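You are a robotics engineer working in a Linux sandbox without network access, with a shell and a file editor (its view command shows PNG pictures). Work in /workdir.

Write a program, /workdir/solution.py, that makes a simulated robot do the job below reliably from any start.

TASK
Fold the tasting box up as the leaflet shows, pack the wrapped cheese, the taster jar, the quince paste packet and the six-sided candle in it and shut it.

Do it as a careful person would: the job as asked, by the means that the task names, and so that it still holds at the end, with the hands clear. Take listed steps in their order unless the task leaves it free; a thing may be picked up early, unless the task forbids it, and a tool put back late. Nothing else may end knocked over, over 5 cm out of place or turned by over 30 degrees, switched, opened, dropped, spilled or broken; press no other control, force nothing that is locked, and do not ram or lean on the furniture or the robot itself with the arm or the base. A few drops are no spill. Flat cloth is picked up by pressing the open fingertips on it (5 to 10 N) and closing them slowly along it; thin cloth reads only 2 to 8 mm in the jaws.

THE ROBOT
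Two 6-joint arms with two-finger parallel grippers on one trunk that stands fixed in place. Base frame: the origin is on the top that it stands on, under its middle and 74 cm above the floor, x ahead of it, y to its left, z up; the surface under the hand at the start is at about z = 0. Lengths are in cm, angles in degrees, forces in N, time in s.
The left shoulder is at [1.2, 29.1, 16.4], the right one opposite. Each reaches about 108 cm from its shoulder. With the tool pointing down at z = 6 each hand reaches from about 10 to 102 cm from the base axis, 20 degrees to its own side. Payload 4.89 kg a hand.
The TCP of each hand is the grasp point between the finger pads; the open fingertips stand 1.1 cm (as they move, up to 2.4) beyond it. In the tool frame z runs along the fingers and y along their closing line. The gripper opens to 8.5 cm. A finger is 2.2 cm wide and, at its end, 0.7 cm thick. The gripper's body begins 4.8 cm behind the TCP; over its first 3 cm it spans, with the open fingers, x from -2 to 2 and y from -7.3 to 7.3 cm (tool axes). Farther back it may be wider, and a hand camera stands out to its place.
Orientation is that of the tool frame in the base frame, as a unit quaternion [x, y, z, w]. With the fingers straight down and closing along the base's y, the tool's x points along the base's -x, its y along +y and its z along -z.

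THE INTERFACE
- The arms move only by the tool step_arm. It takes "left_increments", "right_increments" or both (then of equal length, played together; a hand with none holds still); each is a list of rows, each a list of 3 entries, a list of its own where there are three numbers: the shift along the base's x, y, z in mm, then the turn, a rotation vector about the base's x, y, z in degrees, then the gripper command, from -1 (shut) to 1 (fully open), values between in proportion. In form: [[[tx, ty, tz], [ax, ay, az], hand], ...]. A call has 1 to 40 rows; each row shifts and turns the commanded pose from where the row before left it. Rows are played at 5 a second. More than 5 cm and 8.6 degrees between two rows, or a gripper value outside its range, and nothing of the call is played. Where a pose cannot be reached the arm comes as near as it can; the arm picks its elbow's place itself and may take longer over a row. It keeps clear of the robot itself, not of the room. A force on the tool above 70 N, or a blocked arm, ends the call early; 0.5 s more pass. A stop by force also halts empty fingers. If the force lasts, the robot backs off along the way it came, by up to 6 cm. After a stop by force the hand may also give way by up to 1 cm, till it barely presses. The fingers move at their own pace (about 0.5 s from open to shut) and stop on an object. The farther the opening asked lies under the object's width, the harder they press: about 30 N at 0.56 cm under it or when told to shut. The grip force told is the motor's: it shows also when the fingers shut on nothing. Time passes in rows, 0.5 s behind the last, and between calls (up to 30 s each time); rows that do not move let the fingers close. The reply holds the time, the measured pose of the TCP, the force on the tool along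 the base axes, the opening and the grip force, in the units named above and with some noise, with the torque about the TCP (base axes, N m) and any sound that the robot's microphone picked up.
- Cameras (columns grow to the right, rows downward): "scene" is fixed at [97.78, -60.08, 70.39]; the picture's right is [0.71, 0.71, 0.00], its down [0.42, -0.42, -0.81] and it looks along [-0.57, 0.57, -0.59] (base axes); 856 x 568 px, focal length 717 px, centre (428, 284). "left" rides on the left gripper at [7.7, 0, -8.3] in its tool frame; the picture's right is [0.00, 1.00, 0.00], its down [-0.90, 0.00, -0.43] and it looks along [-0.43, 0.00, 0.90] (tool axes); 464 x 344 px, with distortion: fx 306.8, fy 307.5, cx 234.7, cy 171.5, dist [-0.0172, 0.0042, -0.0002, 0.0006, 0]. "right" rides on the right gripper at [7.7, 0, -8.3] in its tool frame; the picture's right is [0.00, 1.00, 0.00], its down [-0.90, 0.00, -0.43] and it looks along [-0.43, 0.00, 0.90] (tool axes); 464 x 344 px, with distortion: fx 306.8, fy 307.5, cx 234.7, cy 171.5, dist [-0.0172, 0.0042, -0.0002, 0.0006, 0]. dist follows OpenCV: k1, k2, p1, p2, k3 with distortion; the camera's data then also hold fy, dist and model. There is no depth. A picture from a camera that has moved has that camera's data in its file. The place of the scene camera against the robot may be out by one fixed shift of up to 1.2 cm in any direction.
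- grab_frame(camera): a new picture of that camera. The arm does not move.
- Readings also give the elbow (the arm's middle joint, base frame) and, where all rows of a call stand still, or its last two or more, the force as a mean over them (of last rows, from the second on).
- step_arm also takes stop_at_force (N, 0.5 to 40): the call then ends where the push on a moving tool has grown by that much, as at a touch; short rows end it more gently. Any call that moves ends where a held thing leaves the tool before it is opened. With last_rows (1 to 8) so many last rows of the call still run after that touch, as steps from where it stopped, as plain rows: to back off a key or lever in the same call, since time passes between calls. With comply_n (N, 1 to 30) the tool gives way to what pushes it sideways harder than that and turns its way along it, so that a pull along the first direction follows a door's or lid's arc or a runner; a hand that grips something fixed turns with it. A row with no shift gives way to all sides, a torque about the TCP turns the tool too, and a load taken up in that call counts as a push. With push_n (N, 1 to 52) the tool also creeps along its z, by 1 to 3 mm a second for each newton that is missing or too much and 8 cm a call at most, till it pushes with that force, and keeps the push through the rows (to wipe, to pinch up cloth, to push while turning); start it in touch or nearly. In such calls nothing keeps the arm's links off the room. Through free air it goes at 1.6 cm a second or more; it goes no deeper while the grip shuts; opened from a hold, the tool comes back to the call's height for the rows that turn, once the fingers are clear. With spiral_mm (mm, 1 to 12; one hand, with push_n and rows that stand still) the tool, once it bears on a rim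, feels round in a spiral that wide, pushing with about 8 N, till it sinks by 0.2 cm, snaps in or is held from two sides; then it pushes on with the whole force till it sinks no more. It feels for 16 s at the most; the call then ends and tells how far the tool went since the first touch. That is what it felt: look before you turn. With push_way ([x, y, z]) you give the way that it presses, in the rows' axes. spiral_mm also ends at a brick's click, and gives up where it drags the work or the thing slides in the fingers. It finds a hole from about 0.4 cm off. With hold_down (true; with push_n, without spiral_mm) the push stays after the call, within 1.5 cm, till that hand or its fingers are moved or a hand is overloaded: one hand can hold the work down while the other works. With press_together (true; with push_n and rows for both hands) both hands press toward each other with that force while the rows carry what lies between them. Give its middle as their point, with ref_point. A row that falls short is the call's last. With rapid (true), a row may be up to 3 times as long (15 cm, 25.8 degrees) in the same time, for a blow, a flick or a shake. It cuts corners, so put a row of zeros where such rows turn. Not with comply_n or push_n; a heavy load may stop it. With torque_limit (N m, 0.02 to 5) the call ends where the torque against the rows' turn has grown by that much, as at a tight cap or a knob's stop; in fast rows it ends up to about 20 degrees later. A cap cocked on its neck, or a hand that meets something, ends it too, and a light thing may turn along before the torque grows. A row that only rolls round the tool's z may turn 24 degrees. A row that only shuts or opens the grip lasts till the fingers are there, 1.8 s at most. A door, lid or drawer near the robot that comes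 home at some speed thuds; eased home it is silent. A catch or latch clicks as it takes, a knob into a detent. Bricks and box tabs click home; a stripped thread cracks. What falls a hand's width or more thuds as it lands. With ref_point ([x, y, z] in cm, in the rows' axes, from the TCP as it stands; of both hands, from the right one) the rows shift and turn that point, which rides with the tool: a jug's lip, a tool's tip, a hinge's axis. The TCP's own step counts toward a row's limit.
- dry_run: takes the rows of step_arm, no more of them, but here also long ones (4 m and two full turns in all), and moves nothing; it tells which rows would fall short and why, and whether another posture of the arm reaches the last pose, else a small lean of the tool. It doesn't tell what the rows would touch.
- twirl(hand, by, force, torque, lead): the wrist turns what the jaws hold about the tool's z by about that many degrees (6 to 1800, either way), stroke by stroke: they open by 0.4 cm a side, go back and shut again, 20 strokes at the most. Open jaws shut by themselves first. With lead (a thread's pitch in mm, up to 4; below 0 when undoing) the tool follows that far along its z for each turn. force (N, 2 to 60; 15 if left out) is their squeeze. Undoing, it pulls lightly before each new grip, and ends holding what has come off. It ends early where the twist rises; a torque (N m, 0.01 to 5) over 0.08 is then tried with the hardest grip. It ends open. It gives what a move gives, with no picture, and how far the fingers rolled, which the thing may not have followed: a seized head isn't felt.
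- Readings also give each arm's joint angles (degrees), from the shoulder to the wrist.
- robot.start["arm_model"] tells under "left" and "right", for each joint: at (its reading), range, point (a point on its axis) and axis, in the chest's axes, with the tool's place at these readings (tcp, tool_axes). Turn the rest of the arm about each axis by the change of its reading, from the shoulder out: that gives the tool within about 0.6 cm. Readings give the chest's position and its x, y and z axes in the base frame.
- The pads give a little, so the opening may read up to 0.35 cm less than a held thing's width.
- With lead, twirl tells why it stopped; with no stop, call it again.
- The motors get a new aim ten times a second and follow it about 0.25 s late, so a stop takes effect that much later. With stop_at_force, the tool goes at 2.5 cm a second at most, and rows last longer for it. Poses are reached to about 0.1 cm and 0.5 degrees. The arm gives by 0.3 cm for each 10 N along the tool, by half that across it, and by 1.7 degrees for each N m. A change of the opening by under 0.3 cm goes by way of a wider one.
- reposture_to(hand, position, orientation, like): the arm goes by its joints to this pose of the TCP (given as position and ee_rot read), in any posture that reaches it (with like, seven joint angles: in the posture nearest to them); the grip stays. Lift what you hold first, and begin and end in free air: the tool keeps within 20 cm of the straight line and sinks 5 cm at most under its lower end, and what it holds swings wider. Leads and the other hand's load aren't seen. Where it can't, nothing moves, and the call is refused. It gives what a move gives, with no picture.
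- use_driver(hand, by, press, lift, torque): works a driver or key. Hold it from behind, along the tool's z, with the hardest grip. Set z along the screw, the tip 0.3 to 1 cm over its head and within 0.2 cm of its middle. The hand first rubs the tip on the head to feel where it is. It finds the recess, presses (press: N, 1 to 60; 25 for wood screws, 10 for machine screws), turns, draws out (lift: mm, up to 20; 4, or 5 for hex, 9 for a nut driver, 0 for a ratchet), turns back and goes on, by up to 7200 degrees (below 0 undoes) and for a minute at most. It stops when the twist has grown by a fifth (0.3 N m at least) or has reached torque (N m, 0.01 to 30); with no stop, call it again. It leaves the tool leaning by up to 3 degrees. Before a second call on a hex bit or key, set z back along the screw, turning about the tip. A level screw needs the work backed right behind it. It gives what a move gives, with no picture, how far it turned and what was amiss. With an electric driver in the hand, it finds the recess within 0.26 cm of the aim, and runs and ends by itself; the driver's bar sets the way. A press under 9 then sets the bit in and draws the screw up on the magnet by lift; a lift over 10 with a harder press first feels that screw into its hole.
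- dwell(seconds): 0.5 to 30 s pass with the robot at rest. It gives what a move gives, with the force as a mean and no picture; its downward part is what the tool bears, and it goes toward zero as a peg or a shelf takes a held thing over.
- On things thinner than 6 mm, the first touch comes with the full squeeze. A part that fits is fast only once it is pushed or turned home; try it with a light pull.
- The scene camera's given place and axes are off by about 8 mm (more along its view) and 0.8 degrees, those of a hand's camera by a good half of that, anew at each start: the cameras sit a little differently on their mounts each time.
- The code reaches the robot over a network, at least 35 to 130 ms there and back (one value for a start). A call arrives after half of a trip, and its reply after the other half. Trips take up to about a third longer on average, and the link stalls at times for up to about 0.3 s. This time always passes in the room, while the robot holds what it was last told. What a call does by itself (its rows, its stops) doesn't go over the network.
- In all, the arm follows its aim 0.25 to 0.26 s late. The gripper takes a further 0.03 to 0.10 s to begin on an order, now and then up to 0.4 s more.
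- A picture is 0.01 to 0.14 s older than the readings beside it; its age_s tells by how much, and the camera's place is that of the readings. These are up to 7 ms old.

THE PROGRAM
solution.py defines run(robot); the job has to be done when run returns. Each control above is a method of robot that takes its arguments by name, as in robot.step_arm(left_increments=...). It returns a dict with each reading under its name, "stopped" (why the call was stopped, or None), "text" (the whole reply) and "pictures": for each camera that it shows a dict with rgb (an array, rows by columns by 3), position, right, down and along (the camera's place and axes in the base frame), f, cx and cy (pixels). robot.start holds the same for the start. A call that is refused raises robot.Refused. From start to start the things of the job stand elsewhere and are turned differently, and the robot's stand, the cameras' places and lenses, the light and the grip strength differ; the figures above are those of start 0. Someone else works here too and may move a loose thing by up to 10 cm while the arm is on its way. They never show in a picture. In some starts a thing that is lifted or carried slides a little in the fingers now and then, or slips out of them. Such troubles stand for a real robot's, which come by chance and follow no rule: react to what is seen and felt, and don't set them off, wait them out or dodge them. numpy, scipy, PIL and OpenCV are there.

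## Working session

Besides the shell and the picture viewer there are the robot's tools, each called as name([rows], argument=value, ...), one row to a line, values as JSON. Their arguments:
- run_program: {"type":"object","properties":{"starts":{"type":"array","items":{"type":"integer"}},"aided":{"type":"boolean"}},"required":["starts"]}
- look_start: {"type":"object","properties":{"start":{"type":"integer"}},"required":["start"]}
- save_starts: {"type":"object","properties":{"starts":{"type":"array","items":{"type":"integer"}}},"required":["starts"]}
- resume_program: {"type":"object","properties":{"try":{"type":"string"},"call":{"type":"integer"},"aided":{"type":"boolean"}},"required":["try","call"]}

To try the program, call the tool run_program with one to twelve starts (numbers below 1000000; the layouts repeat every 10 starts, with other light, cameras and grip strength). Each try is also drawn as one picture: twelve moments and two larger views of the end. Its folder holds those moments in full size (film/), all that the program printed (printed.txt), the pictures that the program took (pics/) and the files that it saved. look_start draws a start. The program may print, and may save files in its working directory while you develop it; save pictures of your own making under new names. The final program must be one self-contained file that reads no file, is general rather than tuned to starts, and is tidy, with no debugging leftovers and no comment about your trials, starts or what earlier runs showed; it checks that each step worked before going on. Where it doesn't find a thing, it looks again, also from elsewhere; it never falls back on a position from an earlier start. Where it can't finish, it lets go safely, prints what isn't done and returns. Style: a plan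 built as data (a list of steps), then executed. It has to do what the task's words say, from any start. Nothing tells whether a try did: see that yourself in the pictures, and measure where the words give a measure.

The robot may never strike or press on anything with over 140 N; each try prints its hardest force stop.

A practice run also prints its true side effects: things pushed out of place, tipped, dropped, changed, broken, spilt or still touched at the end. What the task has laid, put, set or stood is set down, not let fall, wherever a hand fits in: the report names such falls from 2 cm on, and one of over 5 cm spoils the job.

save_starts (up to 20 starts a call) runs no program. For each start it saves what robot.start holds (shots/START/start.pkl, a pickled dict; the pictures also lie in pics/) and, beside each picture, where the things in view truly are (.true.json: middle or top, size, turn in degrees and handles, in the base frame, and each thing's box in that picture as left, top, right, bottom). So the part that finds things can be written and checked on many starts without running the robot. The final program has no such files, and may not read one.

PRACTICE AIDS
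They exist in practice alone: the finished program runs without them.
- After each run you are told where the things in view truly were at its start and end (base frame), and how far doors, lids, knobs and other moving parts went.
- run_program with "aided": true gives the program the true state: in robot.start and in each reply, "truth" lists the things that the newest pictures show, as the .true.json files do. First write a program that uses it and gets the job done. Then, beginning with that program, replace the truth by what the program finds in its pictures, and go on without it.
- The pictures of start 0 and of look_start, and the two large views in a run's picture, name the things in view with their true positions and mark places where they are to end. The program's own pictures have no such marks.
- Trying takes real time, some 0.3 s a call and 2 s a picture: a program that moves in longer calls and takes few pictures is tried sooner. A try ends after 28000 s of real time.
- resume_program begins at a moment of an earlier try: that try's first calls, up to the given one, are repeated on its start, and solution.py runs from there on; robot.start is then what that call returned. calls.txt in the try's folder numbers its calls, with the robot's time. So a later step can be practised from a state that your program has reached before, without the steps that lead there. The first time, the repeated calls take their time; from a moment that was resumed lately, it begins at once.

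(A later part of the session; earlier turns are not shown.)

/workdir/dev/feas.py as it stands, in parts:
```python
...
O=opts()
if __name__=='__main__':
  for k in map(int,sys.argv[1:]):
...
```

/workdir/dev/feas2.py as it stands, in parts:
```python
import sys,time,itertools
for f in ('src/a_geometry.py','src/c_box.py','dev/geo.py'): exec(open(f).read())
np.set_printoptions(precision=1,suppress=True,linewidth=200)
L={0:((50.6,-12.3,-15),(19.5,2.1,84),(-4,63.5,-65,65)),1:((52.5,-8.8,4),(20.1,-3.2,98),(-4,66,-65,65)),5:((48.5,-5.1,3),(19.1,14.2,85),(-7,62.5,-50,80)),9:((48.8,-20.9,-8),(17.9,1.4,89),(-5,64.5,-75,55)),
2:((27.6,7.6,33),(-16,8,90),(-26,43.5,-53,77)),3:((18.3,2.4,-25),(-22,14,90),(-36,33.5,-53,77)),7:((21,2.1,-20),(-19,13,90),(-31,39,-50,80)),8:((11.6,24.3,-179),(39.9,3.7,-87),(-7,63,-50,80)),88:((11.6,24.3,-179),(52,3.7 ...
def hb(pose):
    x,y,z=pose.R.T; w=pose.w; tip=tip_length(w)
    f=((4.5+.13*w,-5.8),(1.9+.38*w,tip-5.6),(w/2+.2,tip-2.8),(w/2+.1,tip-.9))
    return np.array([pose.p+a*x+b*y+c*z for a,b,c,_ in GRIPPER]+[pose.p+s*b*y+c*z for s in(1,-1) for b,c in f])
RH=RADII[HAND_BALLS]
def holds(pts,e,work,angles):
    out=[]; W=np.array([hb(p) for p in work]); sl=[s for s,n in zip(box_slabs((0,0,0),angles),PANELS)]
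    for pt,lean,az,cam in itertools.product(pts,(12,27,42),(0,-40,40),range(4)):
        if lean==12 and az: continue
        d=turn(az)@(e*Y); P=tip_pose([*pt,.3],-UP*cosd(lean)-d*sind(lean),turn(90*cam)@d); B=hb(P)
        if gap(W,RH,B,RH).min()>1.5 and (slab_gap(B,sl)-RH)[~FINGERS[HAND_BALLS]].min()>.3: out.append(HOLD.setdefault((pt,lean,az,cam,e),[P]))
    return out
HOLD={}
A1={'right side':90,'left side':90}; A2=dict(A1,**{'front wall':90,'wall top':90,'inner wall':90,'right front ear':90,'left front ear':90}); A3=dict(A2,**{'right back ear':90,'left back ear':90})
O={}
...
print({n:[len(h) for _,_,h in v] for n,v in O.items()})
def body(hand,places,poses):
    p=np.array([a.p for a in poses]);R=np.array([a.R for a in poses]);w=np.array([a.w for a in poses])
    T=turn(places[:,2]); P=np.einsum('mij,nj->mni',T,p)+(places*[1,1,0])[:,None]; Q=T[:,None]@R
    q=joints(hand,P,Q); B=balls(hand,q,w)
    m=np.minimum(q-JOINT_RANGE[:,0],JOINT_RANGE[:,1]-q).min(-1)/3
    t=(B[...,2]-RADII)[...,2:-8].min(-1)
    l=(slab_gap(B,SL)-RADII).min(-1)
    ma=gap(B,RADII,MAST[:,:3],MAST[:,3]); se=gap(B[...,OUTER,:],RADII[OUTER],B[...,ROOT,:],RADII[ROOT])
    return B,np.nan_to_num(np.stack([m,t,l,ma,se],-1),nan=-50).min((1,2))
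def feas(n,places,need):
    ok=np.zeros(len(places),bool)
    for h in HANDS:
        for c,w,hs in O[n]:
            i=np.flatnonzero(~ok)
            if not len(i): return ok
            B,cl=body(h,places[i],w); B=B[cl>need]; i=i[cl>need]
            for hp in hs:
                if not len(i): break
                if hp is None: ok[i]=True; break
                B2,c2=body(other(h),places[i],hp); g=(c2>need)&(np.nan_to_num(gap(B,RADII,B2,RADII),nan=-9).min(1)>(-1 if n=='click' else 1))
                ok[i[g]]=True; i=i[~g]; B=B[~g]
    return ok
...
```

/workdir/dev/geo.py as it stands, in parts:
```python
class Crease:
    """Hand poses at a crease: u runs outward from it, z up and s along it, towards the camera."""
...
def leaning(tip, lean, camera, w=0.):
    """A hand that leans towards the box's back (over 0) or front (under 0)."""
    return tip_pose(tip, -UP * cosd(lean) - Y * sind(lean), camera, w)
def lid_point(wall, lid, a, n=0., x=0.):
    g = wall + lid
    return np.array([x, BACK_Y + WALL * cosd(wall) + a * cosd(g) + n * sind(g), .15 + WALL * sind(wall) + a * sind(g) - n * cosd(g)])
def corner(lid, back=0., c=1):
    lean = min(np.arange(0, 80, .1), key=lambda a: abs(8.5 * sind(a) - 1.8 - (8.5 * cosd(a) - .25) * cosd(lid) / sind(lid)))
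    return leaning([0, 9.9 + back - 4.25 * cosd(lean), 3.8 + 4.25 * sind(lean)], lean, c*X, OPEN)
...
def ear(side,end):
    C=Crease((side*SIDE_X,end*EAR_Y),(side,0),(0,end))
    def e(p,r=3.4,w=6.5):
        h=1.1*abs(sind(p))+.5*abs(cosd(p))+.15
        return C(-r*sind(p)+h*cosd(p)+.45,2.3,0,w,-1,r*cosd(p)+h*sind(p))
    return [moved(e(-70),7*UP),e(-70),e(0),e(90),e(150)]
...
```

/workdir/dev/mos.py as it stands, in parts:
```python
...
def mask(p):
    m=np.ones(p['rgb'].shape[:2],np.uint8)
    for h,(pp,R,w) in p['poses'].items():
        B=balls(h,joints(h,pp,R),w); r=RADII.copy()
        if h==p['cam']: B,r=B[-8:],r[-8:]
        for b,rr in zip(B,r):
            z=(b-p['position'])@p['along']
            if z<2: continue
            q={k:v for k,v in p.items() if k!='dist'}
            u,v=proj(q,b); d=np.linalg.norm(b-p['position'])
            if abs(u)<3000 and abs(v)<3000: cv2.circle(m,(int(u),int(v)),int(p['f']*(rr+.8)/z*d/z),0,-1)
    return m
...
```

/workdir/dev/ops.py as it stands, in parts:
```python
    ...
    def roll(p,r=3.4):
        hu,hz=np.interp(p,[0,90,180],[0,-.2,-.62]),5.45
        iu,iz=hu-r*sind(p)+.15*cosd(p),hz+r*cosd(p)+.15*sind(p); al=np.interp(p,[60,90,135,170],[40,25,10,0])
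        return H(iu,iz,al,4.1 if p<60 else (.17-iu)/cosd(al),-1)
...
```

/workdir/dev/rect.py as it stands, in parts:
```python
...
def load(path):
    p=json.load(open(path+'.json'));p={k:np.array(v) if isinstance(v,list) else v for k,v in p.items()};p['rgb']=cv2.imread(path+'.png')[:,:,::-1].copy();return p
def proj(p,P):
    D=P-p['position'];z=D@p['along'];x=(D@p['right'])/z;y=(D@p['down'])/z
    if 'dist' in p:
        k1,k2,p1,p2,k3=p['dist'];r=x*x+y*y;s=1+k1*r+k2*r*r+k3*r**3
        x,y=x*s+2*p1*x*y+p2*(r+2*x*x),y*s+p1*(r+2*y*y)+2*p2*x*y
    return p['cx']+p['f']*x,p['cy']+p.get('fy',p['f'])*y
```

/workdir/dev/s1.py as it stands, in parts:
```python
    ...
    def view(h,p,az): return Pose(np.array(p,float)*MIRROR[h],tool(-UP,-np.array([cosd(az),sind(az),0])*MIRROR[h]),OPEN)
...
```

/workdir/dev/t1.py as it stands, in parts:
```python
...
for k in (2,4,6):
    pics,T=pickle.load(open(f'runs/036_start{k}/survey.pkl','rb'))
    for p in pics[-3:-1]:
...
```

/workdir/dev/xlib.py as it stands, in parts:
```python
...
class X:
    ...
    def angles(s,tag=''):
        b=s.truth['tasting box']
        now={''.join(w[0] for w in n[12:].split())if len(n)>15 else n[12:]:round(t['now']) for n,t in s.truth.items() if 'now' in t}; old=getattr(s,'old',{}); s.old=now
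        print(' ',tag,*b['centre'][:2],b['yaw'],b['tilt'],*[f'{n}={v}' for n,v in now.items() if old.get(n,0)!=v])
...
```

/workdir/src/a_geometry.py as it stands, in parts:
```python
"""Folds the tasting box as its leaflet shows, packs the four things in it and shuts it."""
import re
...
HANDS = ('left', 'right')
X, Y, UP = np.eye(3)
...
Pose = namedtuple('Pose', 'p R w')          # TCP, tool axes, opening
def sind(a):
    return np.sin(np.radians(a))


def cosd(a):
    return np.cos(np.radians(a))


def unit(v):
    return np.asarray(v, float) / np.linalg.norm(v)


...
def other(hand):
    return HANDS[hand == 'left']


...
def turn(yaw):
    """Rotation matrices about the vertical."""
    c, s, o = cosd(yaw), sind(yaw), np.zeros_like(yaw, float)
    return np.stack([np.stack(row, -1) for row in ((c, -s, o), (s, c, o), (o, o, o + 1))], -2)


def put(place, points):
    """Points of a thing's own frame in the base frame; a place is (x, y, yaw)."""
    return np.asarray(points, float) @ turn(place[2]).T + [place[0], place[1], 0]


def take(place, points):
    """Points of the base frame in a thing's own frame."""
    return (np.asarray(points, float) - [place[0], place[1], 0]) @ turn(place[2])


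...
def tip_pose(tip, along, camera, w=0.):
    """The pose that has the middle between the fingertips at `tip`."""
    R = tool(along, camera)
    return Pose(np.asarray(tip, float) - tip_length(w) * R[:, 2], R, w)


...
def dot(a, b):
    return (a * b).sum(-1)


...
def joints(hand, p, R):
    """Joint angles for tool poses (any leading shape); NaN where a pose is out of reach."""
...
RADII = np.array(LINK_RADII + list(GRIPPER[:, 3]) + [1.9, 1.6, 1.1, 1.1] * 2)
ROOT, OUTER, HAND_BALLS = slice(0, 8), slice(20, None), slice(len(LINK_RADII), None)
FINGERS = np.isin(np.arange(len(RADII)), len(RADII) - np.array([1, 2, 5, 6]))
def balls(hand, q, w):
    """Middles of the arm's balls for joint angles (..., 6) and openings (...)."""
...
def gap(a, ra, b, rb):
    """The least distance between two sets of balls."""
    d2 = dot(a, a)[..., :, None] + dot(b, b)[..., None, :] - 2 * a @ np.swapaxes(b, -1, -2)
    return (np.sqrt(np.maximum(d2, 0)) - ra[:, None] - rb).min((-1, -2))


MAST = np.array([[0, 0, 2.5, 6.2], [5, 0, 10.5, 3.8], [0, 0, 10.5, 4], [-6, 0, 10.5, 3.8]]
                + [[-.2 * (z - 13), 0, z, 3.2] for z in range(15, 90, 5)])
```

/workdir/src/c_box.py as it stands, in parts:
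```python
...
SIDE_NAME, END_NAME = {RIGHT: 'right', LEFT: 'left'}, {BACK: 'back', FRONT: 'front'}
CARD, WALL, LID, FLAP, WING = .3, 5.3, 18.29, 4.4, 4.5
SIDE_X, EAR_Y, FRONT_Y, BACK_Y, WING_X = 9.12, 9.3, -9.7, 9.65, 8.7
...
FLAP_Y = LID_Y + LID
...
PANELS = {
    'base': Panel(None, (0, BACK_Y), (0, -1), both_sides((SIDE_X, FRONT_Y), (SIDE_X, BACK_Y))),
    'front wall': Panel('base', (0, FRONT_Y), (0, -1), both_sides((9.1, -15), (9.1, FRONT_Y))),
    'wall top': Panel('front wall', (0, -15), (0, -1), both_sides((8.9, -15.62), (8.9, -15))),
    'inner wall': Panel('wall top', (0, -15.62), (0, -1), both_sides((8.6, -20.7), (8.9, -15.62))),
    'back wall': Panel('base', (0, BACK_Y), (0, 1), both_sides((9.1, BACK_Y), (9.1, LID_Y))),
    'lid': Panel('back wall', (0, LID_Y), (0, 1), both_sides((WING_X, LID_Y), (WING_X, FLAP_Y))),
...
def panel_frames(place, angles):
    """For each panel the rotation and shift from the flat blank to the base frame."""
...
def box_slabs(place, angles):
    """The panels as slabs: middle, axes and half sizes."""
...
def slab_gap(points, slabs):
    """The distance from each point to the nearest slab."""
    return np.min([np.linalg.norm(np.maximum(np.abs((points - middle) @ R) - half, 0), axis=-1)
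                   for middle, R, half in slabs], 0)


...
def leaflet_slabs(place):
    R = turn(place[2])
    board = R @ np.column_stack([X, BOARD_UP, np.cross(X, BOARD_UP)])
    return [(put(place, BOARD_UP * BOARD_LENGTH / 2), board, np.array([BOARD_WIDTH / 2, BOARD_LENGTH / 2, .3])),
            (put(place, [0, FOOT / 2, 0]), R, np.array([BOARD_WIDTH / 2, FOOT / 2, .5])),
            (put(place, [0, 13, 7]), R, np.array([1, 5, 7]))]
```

```bash
cd /workdir; cat > dev/feas3.py <<'E'
import sys,time,itertools,collections
from itertools import product
for f in ('src/a_geometry.py','src/c_box.py','dev/geo.py'): exec(open(f).read())
src=open('dev/feas2.py').read()
exec(src[src.index('np.set_print'):src.index('def holds')]); exec(src[src.index('def body'):src.index('def feas')])
def shut(tip,lean,az,roll):
    d=turn(az)@X; return tip_pose(tip,-UP*cosd(lean)-d*sind(lean),turn(roll)@d)
def helpers(tips,work,states,leans=(12,27,42),azs=range(0,360,45),rolls=(0,90,180,270),g=1.5):
    W=np.array([hb(p) for p in work]); sl=[s for a in states for s in box_slabs((0,0,0),a)]; out=[]
    for tip,l,az,r in product(tips,leans,azs,rolls):
        P=[shut(t,l,az,r) for t in np.reshape(tip,(-1,3))]; B=np.array([hb(p) for p in P])
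        if gap(W,RH,B,RH).min()>g and (slab_gap(B,sl)-RH)[:,~FINGERS[HAND_BALLS]].min()>.3 and (B[...,2]-RH)[:,:-8].min()>1 and (B[...,2]-RH)[:,[-8,-4]].min()>.5: out.append(P)
    return (work,out)
def cf(at,out,k,L,top):
    at,out=np.array([*at,0.]),np.array([*out,0.])
    f=lambda u,z,l:tip_pose(at+u*out+z*UP+1.1*(out*cosd(l)-UP*sind(l)),-UP*cosd(l)-out*sind(l),k*out)
    r=L-1.1; return [f(L+.6,7,0),f(L+.6,.1,0),f(r*.5,r*.87,15),f(r*cosd(top),.3+r*sind(top),15)]
STEPS=[]; st={}
def add(name,leaves,V,rests):
    global st; STEPS.append((name,dict(st),V,rests)); st=dict(st,**leaves)
BASE=[[a,b,0] for a in(-5,5) for b in(-6,6)]; LIDP=[[a,b,0] for a in(-5,5) for b in(12,29)]
for s in S:
    n=SIDE_NAME[s]+' side'; add(n,{n:85},[[helpers([(-4*s,y,.3) for y in(-3,3)],cf((s*SIDE_X,0),(s,0),k,WALL,160),[st,dict(st,**{n:160})])] for k in S],BASE)
def ears(end):
  for s in S:
    n=f'{SIDE_NAME[s]} {END_NAME[end]} ear'; w=ear(s,end); w2=[Pose(p.p,p.R*[-1,-1,1],p.w) for p in w]
    add(n,{n:85},[[helpers([(-3*s,-3*end,.3)],x,[st],leans=(12,30))] for x in(w,w2)],BASE)
ears(-1)
add('fup',{'front wall':46},[[helpers([(0,3,.3)],[tip_pose([s*10,FRONT_Y-9.5*cosd(t),9.5*sind(t)+z],-UP,k*X) for t,z in((0,9),(0,0),(88,0))],[st],leans=(12,30))] for s in S for k in S],BASE)
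F=lambda k:Crease((0,FRONT_Y),(0,-1),(k,0))
done={'front wall':90,'wall top':90,'inner wall':90}
add('roll',done,[[helpers([(0,3,.3)],[F(k)(11,5,25,4.1,-1),F(k)(.7,8.7,25,4.1,-1),F(k)(-3,5,20,3.5,-1),F(k)(-.3,2.05,0,1,0)],[st],leans=(12,30)),
   helpers([(7.5*s,-9.3,5.9) for s in S],[F(k)(-.3,2.05,0,1,0,-2*k*0)],[dict(st,**done)],leans=(25,45),g=0)] for k in S],BASE)
ears(1)
add('bup',{},[[helpers([(0,-1,.3)],[tip_pose([s*14.2,BACK_Y+19*cosd(t),19*sind(t)+z],-UP,k*X) for t,z in((0,9),(0,0),(45,0),(90,0))],[st,dict(st,**{'back wall':90})],leans=(12,30))] for s in S for k in S],BASE)
for s in S:
    n=SIDE_NAME[s]+' wing'; add(n,{n:90},[[helpers([(-3*s,y,.3) for y in(21,27)],cf((s*WING_X,25),(s,0),k,WING,166),[st,dict(st,**{n:166})])] for k in S],LIDP)
add('flap',{'flap':56},[[helpers([(0,21,.3)],cf((0,FLAP_Y),(0,1),k,FLAP,105),[st])] for k in S],LIDP)
add('pinch',{'back wall':30},[[([leaning(lid_point(t,0,11,-1.8,s*WING_X),40-.9*t,k*Y) for t in(0,45,88)],[None])] for s in S for k in S],BASE)
add('push',{'back wall':46,'lid':33},[[helpers([(0,-10.9,2.5)],[shut(lid_point(a,b,16,n),l,90+az,r) for a,b,n,l in((25,5,3,50),(60,7,1,45),(89,10,.9,35),(89,50,.9,20))],[dict(st,**{'back wall':90,'lid':50})],leans=(20,35))] for az in(0,-35,35) for r in (0,90,180,270)],BASE)
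def swung(p,a):
    M=Rotation.from_rotvec(np.radians(a)*p.R[:,1]).as_matrix(); t=p.p+1.1*p.R[:,2]; return Pose(t+M@(p.p-t),M@p.R,p.w)
add('shut',{},[[helpers([[(0,y,z) for y,z in((-14,13),(-14,13),(-7.4,9.3),(-8.4,6.6))]],[swung(p,a) for p in(corner(40,5,k),corner(40,0,k),corner(68,0,k),corner(80,0,k))],[],leans=(55,),azs=(270,235,305)) if 0 else
   ([swung(p,a) for p in(corner(40,5,k),corner(40,0,k),corner(68,0,k),corner(80,0,k))],[[shut((0,y,z),55,az,r) for y,z in((-14,13),(-14,13),(-7.4,9.3),(-8.4,6.6))] for az in(270,235,305) for r in(90,180,270)])] for k in S for a in(0,-30,30)],BASE)
print({n:[[len(h) for _,h in v] for v in V] for n,_,V,_ in STEPS})
FEET=np.array([[0,0,6.2],[6,42,7.6],[6,-42,7.6]])
def feas(step,places,need):
    n,ang,V,rests=step; fr=panel_frames((0,0,0),ang)
    PTS=np.concatenate([np.array([[*v,0] for a,b in zip(p.outline,np.roll(p.outline,1,0)) for v in np.linspace(a,b,3)])@fr[m][0].T+fr[m][1] for m,p in PANELS.items()])
    on=lambda pts:np.einsum('mij,nj->mni',turn(places[:,2]),np.array(pts,float))+(places*[1,1,0])[:,None]
    P=on(rests); can=((P[...,0]>tb[0])&(P[...,0]<tb[1]-1)&(P[...,1]>tb[2])&(P[...,1]<tb[3])).all(1)
    P=on(PTS); can&=(slab_gap(P,SL).min(1)>1)&((np.linalg.norm(P[:,:,None,:2]-FEET[:,:2],axis=-1)-FEET[:,2]).min((1,2))>.5)
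    ok=np.zeros(len(places),bool)
    for h in HANDS:
        for needs in V:
            live=can&~ok
            for w,hs in needs:
                i=np.flatnonzero(live); live=live&False
                if not len(i): break
                B,cl=body(h,places[i],w); B=B[cl>need]; i=i[cl>need]
                for hp in hs:
                    if not len(i): break
                    if hp is None: live[i]=True; break
                    B2,c2=body(other(h),places[i],hp); g=(c2>need)&(np.nan_to_num(gap(B,RADII,B2,RADII),nan=-9).min(1)>0)
                    live[i[g]]=True; i=i[~g]; B=B[~g]
            ok|=live
    return ok
for k in map(int,sys.argv[1:]):
    t0=time.time(); pl,lf,tb=L[k]; lp=(*put(lf,[0,-9.65,0])[:2],lf[2]); SL=leaflet_slabs(lp); print('==',k); i=0; pl=np.array(pl,float)
    while i<len(STEPS):
        G=pl+np.array(list(product(np.arange(-20,21,2),np.arange(-30,31,3),np.arange(-60,61,7.5)))); G=G[np.argsort(np.hypot(*(G-pl)[:,:2].T)+.3*abs(G[:,2]-pl[2]))]; j=i; log=[]
        while j<len(STEPS):
            ok=feas(STEPS[j],G,1.5)
            if not ok.any(): break
            G=G[ok]; log.append(len(G)); j+=1
        if j==i: print(' FAIL',STEPS[i][0]); i+=1; continue
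        pl=G[0]; print(' ',STEPS[i][0],'..',STEPS[j-1][0],pl,log,round(time.time()-t0),flush=True); i=j
E
timeout 570 python3 dev/feas3.py 0 5 9 2 3 7 8 88
```

```text
{'right side': [[112], [64]], 'left side': [[56], [16]], 'right front ear': [[36], [34]], 'left front ear': [[35], [33]], 'fup': [[49], [49], [49], [49]], 'roll': [[23, 21], [23, 21]], 'right back ear': [[27], [26]], 'left back ear': [[26], [25]], 'bup': [[39], [32], [32], [39]], 'right wing': [[101], [50]], 'left wing': [[59], [16]], 'flap': [[53], [36]], 'pinch': [[1], [1], [1], [1]], 'push': [[12], [12], [12], [12], [12], [12], [12], [12], [12], [12], [12], [12]], 'shut': [[9], [9], [9], [9], [9], [9]]}
== 0
  right side .. shut [50.6 -9.3  0. ] [1278, 1040, 1008, 715, 703, 375, 271, 251, 249, 44, 35, 35, 35, 35, 35] 7
== 5
  right side .. shut [ 48.5 -17.1   3. ] [1139, 1003, 1002, 751, 746, 507, 440, 393, 330, 123, 109, 96, 96, 63, 55] 8
== 9
  right side .. shut [ 50.8 -26.9   7. ] [1392, 979, 951, 626, 614, 339, 189, 187, 179, 11, 11, 11, 11, 11, 7] 11
== 2
  right side .. shut [33.6  1.6  3. ] [905, 515, 515, 281, 280, 231, 225, 72, 68, 52, 25, 16, 16, 16, 16] 6
== 3
  right side .. right front ear [ 24.3   8.4 -10. ] [312, 55, 43] 2
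  left front ear .. right back ear [ 26.3  20.4 -10. ] [81, 51, 23, 21] 4
  left back ear .. right wing [24.3  5.4 -2.5] [146, 146, 11] 6
  left wing .. shut [ 24.3 -12.6  -2.5] [121, 44, 44, 15, 11] 7
== 7
  right side .. bup [ 29.    8.1 -50. ] [906, 388, 315, 99, 94, 47, 47, 2, 2] 5
  right wing .. shut [ 17.   -3.9 -35. ] [505, 217, 160, 148, 58, 42] 10
== 8
 FAIL right side
 FAIL left side
  right front ear .. right front ear [  15.6    6.3 -179. ] [2] 2
  left front ear .. right back ear [   3.6  -20.7 -231.5] [20, 8, 1, 1] 2
  left back ear .. left back ear [   5.6  -17.7 -179. ] [1] 3
  bup .. pinch [  17.6  -26.7 -126.5] [161, 4, 3, 2, 2] 4
  push .. shut [  17.6  -26.7 -149. ] [326, 128] 10
== 88
  right side .. right front ear [  27.6   54.3 -239. ] [15, 7, 1] 1
  left front ear .. right back ear [  27.6   24.3 -186.5] [252, 241, 20, 1] 7
  left back ear .. shut [   7.6   18.3 -134. ] [196, 158, 47, 47, 26, 26, 3, 2] 10
```

```bash
cd /workdir
cat > dev/t2.py <<'E'
import sys,pickle,numpy as np,cv2
sys.path.insert(0,'dev'); from rect import proj
exec(open('src/a_geometry.py').read())
np.set_printoptions(precision=2,suppress=True,linewidth=200)
for k in range(10):
    pics,T=pickle.load(open(f'runs/036_start{k}/survey.pkl','rb')); b=T['tasting box']; pl=(*b['centre'][:2],b['yaw']); line=[]
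    for cam in ('left','right','scene'):
        out=[]
        for P in (put(pl,[[x,y,.3] for x in(-5,0,5) for y in range(-15,30,3)]), np.array([[x,y,0] for x in (22,26,30) for y in (-48,-14*3,46,50,55,60)])):
            C=[]
            for p in pics:
                if p['cam']!=cam: continue
                u,v=proj(p,P); z=(P-p['position'])@p['along']; h,w=p['rgb'].shape[:2]; ok=(z>5)&(u>2)&(u<w-3)&(v>2)&(v<h*.75)
                C+=list(cv2.blur(p['rgb'],(5,5))[v[ok].astype(int),u[ok].astype(int)])
            out.append(np.median(C,0).astype(int) if C else np.zeros(3,int))
        line.append(' '.join(f'{c} {(c[0]-c[2])/max(1,c.sum()):.2f}' for c in out))
    print(k,' | '.join(line))
ims=[]
for k in (0,3,4,6,8,9):
    pics,T=pickle.load(open(f'runs/036_start{k}/survey.pkl','rb')); ims.append(pics[-3]['rgb'][:,:,::-1])
cv2.imwrite('v/a.png',np.vstack([np.hstack(ims[:3]),np.hstack(ims[3:])]))
E
python3 dev/t2.py
```

```text
0 [116  96  66] 0.18 [36 59 60] -0.15 | [139 106  71] 0.22 [62 84 83] -0.09 | [134 107  73] 0.19 [41 62 63] -0.13
1 [145 118  81] 0.19 [47 73 73] -0.13 | [150 126  88] 0.17 [58 88 89] -0.13 | [126 102  69] 0.19 [35 55 54] -0.13
2 [117  90  60] 0.21 [44 65 62] -0.11 | [136 112  80] 0.17 [43 67 75] -0.17 | [126 100  69] 0.19 [48 74 70] -0.11
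3 [120 101  72] 0.16 [50 81 80] -0.14 | [162 127  89] 0.19 [51 79 84] -0.15 | [120  95  65] 0.20 [42 61 60] -0.11
4 [115  88  61] 0.20 [49 70 64] -0.08 | [146 113  78] 0.20 [51 76 80] -0.14 | [128 102  72] 0.19 [108 159 173] -0.15
5 [113  92  62] 0.19 [39 62 59] -0.12 | [130 108  78] 0.16 [53 81 83] -0.14 | [121  95  65] 0.20 [56 77 78] -0.10
6 [109  89  63] 0.18 [46 74 69] -0.12 | [124 104  77] 0.15 [38 63 70] -0.19 | [133 108  77] 0.18 [50 76 73] -0.12
7 [147 119  86] 0.17 [56 88 86] -0.13 | [156 130  96] 0.16 [49 81 90] -0.19 | [125 102  72] 0.18 [47 74 68] -0.11
8 [131 110  78] 0.17 [ 70 100 102] -0.12 | [132 110  81] 0.16 [ 60  95 103] -0.17 | [124 106  78] 0.15 [64 91 98] -0.13
9 [124 102  69] 0.19 [44 68 66] -0.12 | [133 109  78] 0.17 [50 72 74] -0.12 | [118  95  64] 0.19 [37 59 58] -0.14
```

View /workdir/v/a.png

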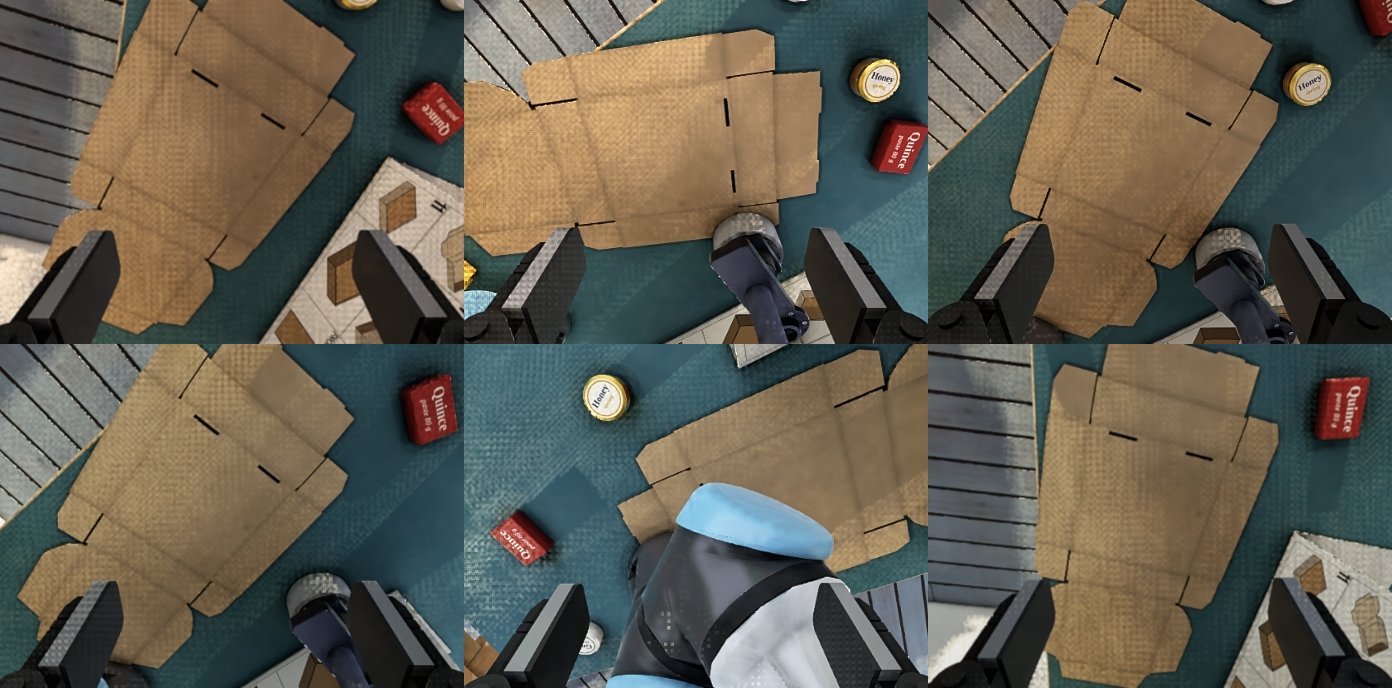

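```bash
cd /workdir; cat > src/d_sight.py <<'E'


# ---------------------------------------------------------------- seeing

def ramp(value, low, high):
    return np.clip((value - low) / (high - low), 0, 1)


def tints(rgb):
    """Red against green and green against blue, free of brightness."""
    log = np.log(rgb + 6)
    return log[..., 0] - log[..., 1], log[..., 1] - log[..., 2]


def like_card(rgb):
    a, b = tints(rgb)
    return ramp(a, .03, .11) * ramp(a, .62, .48) * ramp(b, .1, .2) * ramp(b, .85, .65)


def like_table(rgb):
    a, b = tints(rgb)
    return ramp(a, -.14, -.24) * ramp(b, .22, .14) * ramp(b, -.3, -.2)


def like_background(rgb):
    a, b = tints(rgb)
    return ramp(a + np.minimum(b, 0), -.04, -.14)


def like_paper(rgb):
    a, b = tints(rgb)
    return ramp(a, -.14, -.06) * ramp(a, .2, .12) * ramp(b, -.14, -.05) * ramp(b, .32, .2) * ramp(rgb[..., 1], 45, 70)


class View:
    """A picture, its camera and the robot's own parts that hide something in it."""

    def __init__(self, camera, picture, poses, fixes):
        self.camera, self.fixes = camera, fixes
        self.rgb = picture['rgb'].astype(np.float32)
        self.position = np.array(picture['position'], float)
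        self.axes = np.column_stack([picture[name] for name in ('right', 'down', 'along')])
        self.focal = np.array([picture['f'], picture.get('fy', picture['f'])])
        self.centre = np.array([picture['cx'], picture['cy']])
        self.dist = picture.get('dist', np.zeros(5))
        self.robot = robot_balls(poses, camera)

    @property
    def eye(self):
        return self.position + self.axes @ self.fixes[self.camera][:3]

    def project(self, points):
        """Pixels of points, and whether they lie in the picture."""
        axes = self.axes @ Rotation.from_rotvec(self.fixes[self.camera][3:], degrees=True).as_matrix()
        d = (points - self.eye) @ axes
        x, y = np.clip(np.moveaxis(d[..., :2] / np.maximum(d[..., 2:], .1), -1, 0), -1.5, 1.5)
        k1, k2, p1, p2, k3 = self.dist
        r = x * x + y * y
        s = 1 + r * (k1 + r * (k2 + r * k3))
        pixels = self.centre + self.focal * np.stack([x * s + 2 * p1 * x * y + p2 * (r + 2 * x * x),
                                                      y * s + 2 * p2 * x * y + p1 * (r + 2 * y * y)], -1)
        return pixels, (d[..., 2] > 3) & ((pixels > 4) & (pixels < np.array(self.rgb.shape[1::-1]) - 5)).all(-1)

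    def colours(self, pixels):
        return np.stack([map_coordinates(self.rgb[..., c], [pixels[..., 1], pixels[..., 0]], order=1, mode='nearest')
                         for c in range(3)], -1)

    def shows(self, points):
        """Pixels of points, and whether nothing of the robot is in the way."""
        pixels, seen = self.project(points)
        seen[seen] = ~hidden(self.eye, points[seen], self.robot)
        return pixels, seen


def robot_balls(poses, camera):
    """The balls (x, y, z, radius) of the robot that may be in a camera's way."""
    parts = [MAST]
    for hand, pose in poses.items():
        some = np.column_stack([balls(hand, joints(hand, pose.p, pose.R), pose.w), RADII])
        parts.append(np.vstack([some[:HAND_BALLS.start], some[-8:]]) if hand == camera else some)
    return np.vstack(parts)


def hidden(eye, points, things):
    """Whether one of the balls lies between an eye and each point."""
    rays, middles = points - eye, things[:, :3] - eye
    length = np.linalg.norm(rays, axis=-1, keepdims=True)
    along = rays / length @ middles.T
    return ((dot(middles, middles) - along ** 2 < (things[:, 3] + .2) ** 2) & (along > 0) & (along < length)).any(-1)


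def border(outline, spacing=.7):
    """Points along a convex outline, each with its outward normal."""
    outline, found = np.asarray(outline, float), []
    for a, b in zip(outline, np.roll(outline, -1, 0)):
        normal = unit([b[1] - a[1], a[0] - b[0]])
        normal *= np.sign(normal @ (a - outline.mean(0)))
        n = max(1, round(np.linalg.norm(b - a) / spacing))
        found += [[*(a + (b - a) * (k + .5) / n), 0, *normal, 0] for k in range(n)]
    return np.array(found)


BORDERS = [border(panel.outline) for panel in PANELS.values()]
EDGE_PANEL = np.repeat(np.arange(len(PANELS)), [len(some) for some in BORDERS])
EDGE_POINT, EDGE_NORMAL = np.split(np.vstack(BORDERS), 2, 1)


def carried(frames, panels, points):
    """Points of the flat blank, each taken along by its panel."""
    R, t = (np.array([frames[name][i] for name in PANELS])[panels] for i in (0, 1))
    return (R @ points[..., None])[..., 0] + t


def silhouette(frames, eye):
    """The box's outline as an eye sees it: panels, points of the blank, and points just outside of them."""
    at = carried(frames, EDGE_PANEL, EDGE_POINT)
    up, out = (carried(frames, EDGE_PANEL, EDGE_POINT + d) - at for d in (UP, EDGE_NORMAL))
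    ray = at + up * CARD / 2 - eye
    upper = (dot(up, ray) < 0) != (dot(out, ray) < 0)
    at = at + up * CARD * upper[:, None]
    away = np.cross(np.cross(up, out), ray)
    away *= np.sign(dot(away, out + up * np.where(upper, 1, -1)[:, None]))[:, None]
    beside = at + .5 * away / np.linalg.norm(away, axis=1, keepdims=True)
    free = np.ones(len(at), bool)
    for name, edge in zip(PANELS, BORDERS):
        R, t = frames[name]
        origin, rays = (eye - t) @ R, (beside - eye) @ R
        hit = origin + rays * ((CARD / 2 - origin[2]) / rays[:, 2:])
        free &= (hit @ edge[:, 3:].T - dot(edge[:, :3], edge[:, 3:])).max(1) > .15
    return EDGE_PANEL[free], (EDGE_POINT + UP * CARD * upper[:, None])[free], beside[free]


def find_edges(view, frames, reach):
    """Where the picture has the box's outline, looking `reach` cm to both sides of the expected one."""
    panels, points, beside = silhouette(frames, view.eye)
    at = carried(frames, panels, points)
    pixels, seen = view.shows(at)
    panels, points, at, beside, pixels = (a[seen] for a in (panels, points, at, beside, pixels))
    normals = view.project(beside)[0] - pixels
    scale = 2 * np.linalg.norm(normals, axis=1, keepdims=True)
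    normals *= 2 / scale
    far = int(np.clip(reach * scale.max(initial=0), 2, 40))
    s = np.arange(-far - 4, far + 5)
    colours = view.colours(pixels[:, None] + s[:, None] * normals[:, None])
    card, back, s = like_card(colours), like_background(colours), s[4:-4]
    fit = np.minimum(card[:, :-8] + card[:, 1:-7] + card[:, 2:-6], back[:, 6:-2] + back[:, 7:-1] + back[:, 8:]) / 3
    step = colours[:, 3:-5, 0] - colours[:, 5:-3, 0]
    fit = (fit > .6) * (np.abs(s) <= reach * scale + 2) * np.maximum(step, 0) / (1 + np.abs(s) / (reach * scale + 2))
    found, pixels = fit.max(1) > 6, pixels + s[fit.argmax(1), None] * normals
    colours = view.colours(pixels[:, None] + np.arange(-3.5, 3.6, .5)[:, None] * normals[:, None])
    warmth = colours @ [1, -.6, -.2]
    inner, outer = warmth[:, :3].mean(1, keepdims=True), warmth[:, -3:].mean(1, keepdims=True)
    offset = ((warmth[:, 3:-3] - outer) / np.maximum(inner - outer, 1)).sum(1) / 2 - 2.25
    found &= np.abs(offset) < 1.5
    return [a[found] for a in (panels, points, pixels + offset[:, None] * normals, normals, scale[:, 0])], len(found)


Fit = namedtuple('Fit', 'place angles doubt share count')
MOUNT_ERROR = {'left': [.3] * 3 + [.35] * 3, 'right': [.3] * 3 + [.35] * 3, 'scene': [.6] * 3 + [.6] * 3}


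def fit_box(views, place, angles, loose, reaches=(1.2, .6, .3), cameras=()):
    """Fits the box's place, the `loose` angles (name: spread) and the `cameras`' mounts to the outline in views."""
    fixes = views[0].fixes
    prior = np.concatenate([place, [angles.get(name, 0) for name in loose], np.zeros(6 * len(cameras))])
    spread = np.concatenate([[3, 3, 10], list(loose.values())] + [MOUNT_ERROR[name] for name in cameras])
    x = np.concatenate([prior[:3 + len(loose)]] + [fixes[name] for name in cameras])

    def frames_of(x):
        fixes.update(zip(cameras, x[3 + len(loose):].reshape(-1, 6)))
        return panel_frames(x[:3], {**angles, **dict(zip(loose, x[3:]))})

    def misses(x):
        frames = frames_of(x)
        return np.concatenate([dot(view.project(carried(frames, panels, points))[0] - pixels, normals)
                               / np.hypot(1, .06 * scale) for view, (panels, points, pixels, normals, scale) in edges])

    for reach in reaches:
        edges, expected = zip(*(find_edges(view, frames_of(x), reach) for view in views))
        edges = list(zip(views, edges))
        for width in (1 + 5 * reach, .5 + 3 * reach, .5 + reach):
            miss = misses(x)
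            slope = np.column_stack([(misses(x + d) - miss) / .01 for d in .01 * np.eye(len(x))])
            weighed = slope.T / (1 + (miss / width) ** 2) ** 2 / 3
            spreads = np.linalg.inv(weighed @ slope + np.diag(spread ** -2.))
            x = x - spreads @ (weighed @ miss + (x - prior) / spread ** 2)
    good = int((np.abs(misses(x)) < 1.5).sum())
    doubt = np.sqrt(np.diag(spreads))
    return Fit(x[:3], {**angles, **dict(zip(loose, x[3:]))}, dict(zip(['x', 'y', 'yaw', *loose], doubt)),
               good / max(1, sum(expected)), good)
E
cat > dev/vt.py <<'E'
import sys,pickle,time
for f in ('src/a_geometry.py','src/c_box.py','src/d_sight.py'): exec(open(f).read())
np.set_printoptions(precision=2,suppress=True,linewidth=200)
def true_place(T):
    b=T['tasting box']; A=[];B=[]
    for n,y in (('tasting box',0),('tasting box lid',24.1),('tasting box lid flap',35.44),('tasting box back wall',12.3),('tasting box front wall',-12.35),('tasting box wall top',-15.31),('tasting box inner wall',-18.3)):
        if n in T: A.append(y);B.append(T[n]['centre'][:2])
    k=np.polyfit(A,np.array(B),1); return np.array([*k[1],np.degrees(np.arctan2(-k[0][0],k[0][1]))])
def load(k):
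    pics,T=pickle.load(open(f'runs/036_start{k}/survey.pkl','rb')); fixes={c:np.zeros(6) for c in MOUNT_ERROR}
    return [View(p['cam'],p,{h:Pose(*v) for h,v in p['poses'].items()},fixes) for p in pics],T,fixes
if __name__=='__main__':
  acc=[]
  for k in range(10):
    V,T,fixes=load(k); tp=true_place(T); t0=time.time()
    if k==5: V=V[:12]; tp=np.array([48.5,-5.1,3.4])
    f=fit_box(V,tp+[.7,-.7,1],{},{},(2,1,.5,.3,.3),tuple(fixes))
    print(k,f.place-tp,np.array(list(f.doubt.values())),round(f.share,2),f.count,fixes['left'],fixes['right'],round(time.time()-t0,1))
    s=.05; P=np.stack([*np.meshgrid(np.arange(-16,16,s),np.arange(-23,39,s),indexing='ij')],-1); P=put(f.place,np.concatenate([P,P[...,:1]*0+.3],-1))
    for v in V[12:16]:
        px,ok=v.project(P); ok2=cv2.resize(v.shows(P[::8,::8])[1].astype('u1'),ok.shape[::-1],interpolation=0)>0
        I=cv2.remap(v.rgb,px[...,0].astype('f4'),px[...,1].astype('f4'),2); acc.append((I*(ok&ok2)[...,None]).astype('f4') if not acc else 0); 
        if len(acc)==1: S=acc[0]*0; N=np.zeros(ok.shape)
        S+=I*(ok&ok2)[...,None]; N+=ok&ok2
  I=(S/np.maximum(N,1)[...,None])[:,:,::-1].clip(0,255).astype('u1').copy(); cv2.imwrite('v/blank.png',I)
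  for p in PANELS.values(): cv2.polylines(I,[((np.array(p.outline)[:,::-1]+[23,16])/s*16).astype('i4')],True,(0,0,255),1,cv2.LINE_AA,4)
  cv2.imwrite('v/a.png',I)
E
python3 dev/vt.py
```

```text
0 [-0.04 -0.09 -0.06] [0.02 0.03 0.05] 0.6 1596 [ 0.07  0.01  0.47 -0.29  0.08  0.12] [ 0.09  0.03  1.03 -0.05  0.12  0.15] 0.9
1 [-0.07  0.14 -0.05] [0.02 0.03 0.05] 0.58 1511 [-0.09  0.22  0.62 -0.11 -0.39 -0.07] [ 0.29 -0.12  0.55 -0.2   0.21 -0.03] 1.0
2 [ 0.02  0.05 -0.15] [0.03 0.03 0.07] 0.64 1607 [ 0.27 -0.02  0.44 -0.32  0.06 -0.39] [ 0.35 -0.08 -0.16  0.64  0.16 -0.17] 1.0
3 [ 0.02  0.03 -0.11] [0.02 0.03 0.07] 0.58 1452 [-0.13 -0.23 -0.26  0.26  0.02  0.18] [ 0.01  0.04  0.24 -0.41  0.48 -0.03] 0.9
4 [ 0.   -0.01 -0.15] [0.02 0.03 0.06] 0.68 1716 [ 0.15 -0.29  0.23 -0.11 -0.01 -0.06] [ 0.07  0.31 -0.    0.17 -0.14  0.18] 0.9
5 [-0.14 -0.04 -0.05] [0.03 0.03 0.06] 0.69 1291 [ 0.26  0.09 -0.31 -0.03 -0.01  0.59] [ 0.36 -0.33  0.18  0.16  0.07  0.09] 0.7
6 [ 0.03 -0.03 -0.15] [0.02 0.03 0.06] 0.63 1629 [-0.07  0.17  0.39  0.08 -0.02  0.06] [-0.05 -0.06  0.46  0.58  0.54 -0.07] 0.9
7 [0.08 0.04 0.06] [0.02 0.02 0.06] 0.62 1680 [ 0.48  0.2   0.18 -0.06  0.69 -0.41] [-0.36 -0.17  0.91 -0.18  0.11  0.15] 0.9
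8 [ 0.02 -0.08  0.01] [0.02 0.03 0.06] 0.81 1329 [-0.19  0.25 -0.32  0.23  0.23 -0.54] [ 0.1  -0.28  0.43 -0.08 -0.09  0.23] 0.8
9 [-0.05  0.   -0.02] [0.02 0.02 0.05] 0.66 1765 [ 0.38 -0.05  1.21  0.42 -0.11 -0.51] [ 0.18 -0.32  0.05 -0.02  0.06  0.35] 0.9
```

View /workdir/v/a.png

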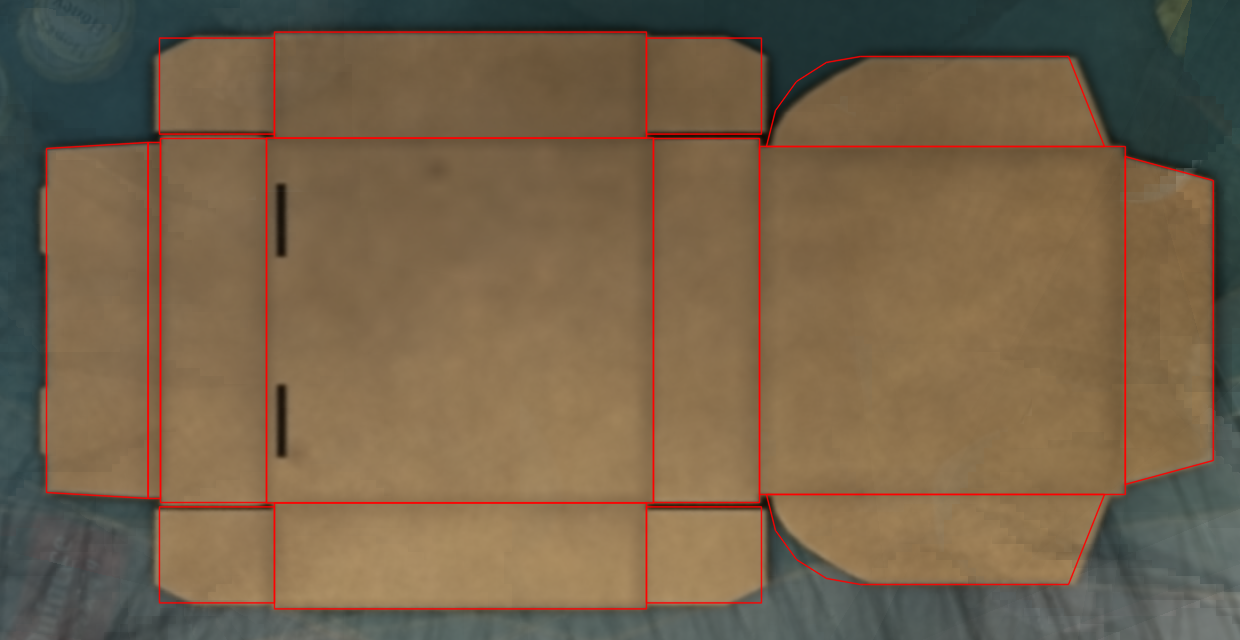

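```bash
cd /workdir; cat > dev/t3.py <<'E'
exec(open('dev/vt.py').read().split("if __name__")[0])
acc={}
for k in (0,1,2,3,4,6,7,8,9):
    V,T,fixes=load(k); tp=true_place(T)
    for n,o in T.items():
        if n.startswith('tasting'): acc.setdefault(n,[]).append([*np.abs(take(tp,o['centre'])[:2]),*o['size']])
for n,v in acc.items(): print(n,np.mean(v,0))
I=cv2.imread('v/blank.png').astype(float); W=I[...,2]-I[...,1]; W=(W+W[::-1])/2
def cross(line,x0):
    i=np.flatnonzero((line[:-1]>0)!=(line[1:]>0)); return np.round(x0+(i+line[i]/(line[i]-line[i+1]))*.05,2)
W=I[...,2]-I[...,1]
for y in (-20.4,-18,-16,-15,-14.5,-14,-13.5,-13,-10,-8,0,8,10,13,13.5,14,14.5,15,16,16.5,17,18,19,20,20.5,21,25,30,31,32,33,33.5,35,37.3): print(y,cross(W[:,int(round((y+23)/.05))],-16),end='; ')
print()
for x in (0,3,3.6,5,6.4,7,8,9.6,10,11,12,12.8,-5,-9,-10,-11,-12,-12.8): print(x,cross(W[int(round((x+16)/.05))],-23),end='; ')
E
python3 dev/t3.py
```

```text
Traceback (most recent call last):
  File "/workdir/dev/t3.py", line 6, in <module>
    if n.startswith('tasting'): acc.setdefault(n,[]).append([*np.abs(take(tp,o['centre'])[:2]),*o['size']])
                                                                             ~^^^^^^^^^^
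KeyError: 'centre'
```

```bash
cd /workdir; sed -i "s/if n.startswith('tasting'):/if n.startswith('tasting') and 'centre' in o:/" dev/t3.py; python3 dev/t3.py
```

```text
Traceback (most recent call last):
  File "/workdir/dev/t3.py", line 6, in <module>
    if n.startswith('tasting') and 'centre' in o: acc.setdefault(n,[]).append([*np.abs(take(tp,o['centre'])[:2]),*o['size']])
                                                                                                                  ~^^^^^^^^
KeyError: 'size'
```

```bash
cd /workdir; sed -i "s/\*o\['size'\]/*o.get('size',[])/" dev/t3.py; python3 dev/t3.py
```

```text
tasting box [ 0.02  0.02 18.3  19.3   0.3 ]
tasting box right lid wing [10.77 24.45]
tasting box lid [ 0.02 24.11]
tasting box right back ear [11.82 12.24]
tasting box back wall [ 0.01 12.31]
tasting box inner wall [ 0.02 18.3 ]
tasting box lid flap [ 0.01 35.45]
tasting box wall top [ 0.02 15.34]
tasting box right front ear [11.77 12.27]
tasting box left lid wing [10.79 24.46]
tasting box front wall [ 0.02 12.34]
tasting box left front ear [11.82 12.27]
tasting box left side [11.82  0.03]
tasting box right side [11.8   0.03]
tasting box left back ear [11.8  12.23]
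-20.4 [-8.61  8.7  10.5  10.6  10.6  11.2  11.2  11.55 15.77]; -18 [-8.77  8.86 10.8  10.9  10.95 12.67]; -16 [-8.87  8.94]; -15 [-13.37  13.53]; -14.5 [-13.64  13.83]; -14 [-13.88  14.07]; -13.5 [-14.12  14.3 ]; -13 [-14.24  14.38]; -10 [-14.23  14.38]; -8 [-14.44  14.6 ]; 0 [-14.45  14.57]; 8 [-14.45  14.54]; 10 [-14.25  14.36]; 13 [-14.26  14.37]; 13.5 [-14.14  14.28]; 14 [-13.9   14.05]; 14.5 [-13.66  13.8 ]; 15 [-13.42  13.57]; 16 [-10.27  10.33]; 16.5 [-10.78  10.83]; 17 [-11.22  11.27]; 18 [-11.91  12.03]; 19 [-12.5   12.63]; 20 [-12.99  13.1 ]; 20.5 [-13.18  13.3 ]; 21 [-13.2   13.33]; 25 [-13.22  13.4 ]; 30 [-13.22  13.45]; 31 [-12.7   13.15]; 32 [-10.25  10.4 ]; 33 [-8.75  8.83]; 33.5 [-8.22  8.28]; 35 [-7.81  7.85]; 37.3 [-7.19  7.2 ]; 
0 [-20.75  37.75]; 3 [-20.75  37.74]; 3.6 [-20.99  37.73]; 5 [-21.06  37.72]; 6.4 [-21.01  37.72]; 7 [-20.78  37.63]; 8 [-20.74  34.4 ]; 9.6 [-15.34  32.29]; 10 [-15.36  15.5   15.73  32.16]; 11 [-21.15 -20.35 -19.7  -19.55 -19.55 -18.1  -18.1  -17.9  -17.9  -17.6  -17.55 -17.45 -15.45  15.43  16.7   31.75]; 12 [-20.61 -20.55 -19.5  -18.58 -18.3  -17.02 -15.42  15.45  17.98  31.4 ]; 12.8 [-17.41 -17.25 -15.42  15.5   19.35  31.12]; -5 [-21.05  37.73]; -9 [-15.22  32.53]; -10 [-15.33  15.5   15.78  32.1 ]; -11 [-15.32  15.38  16.75  31.71]; -12 [-15.32  15.38  18.15  31.29]; -12.8 [-15.33  15.38  19.62  30.96]; 
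```

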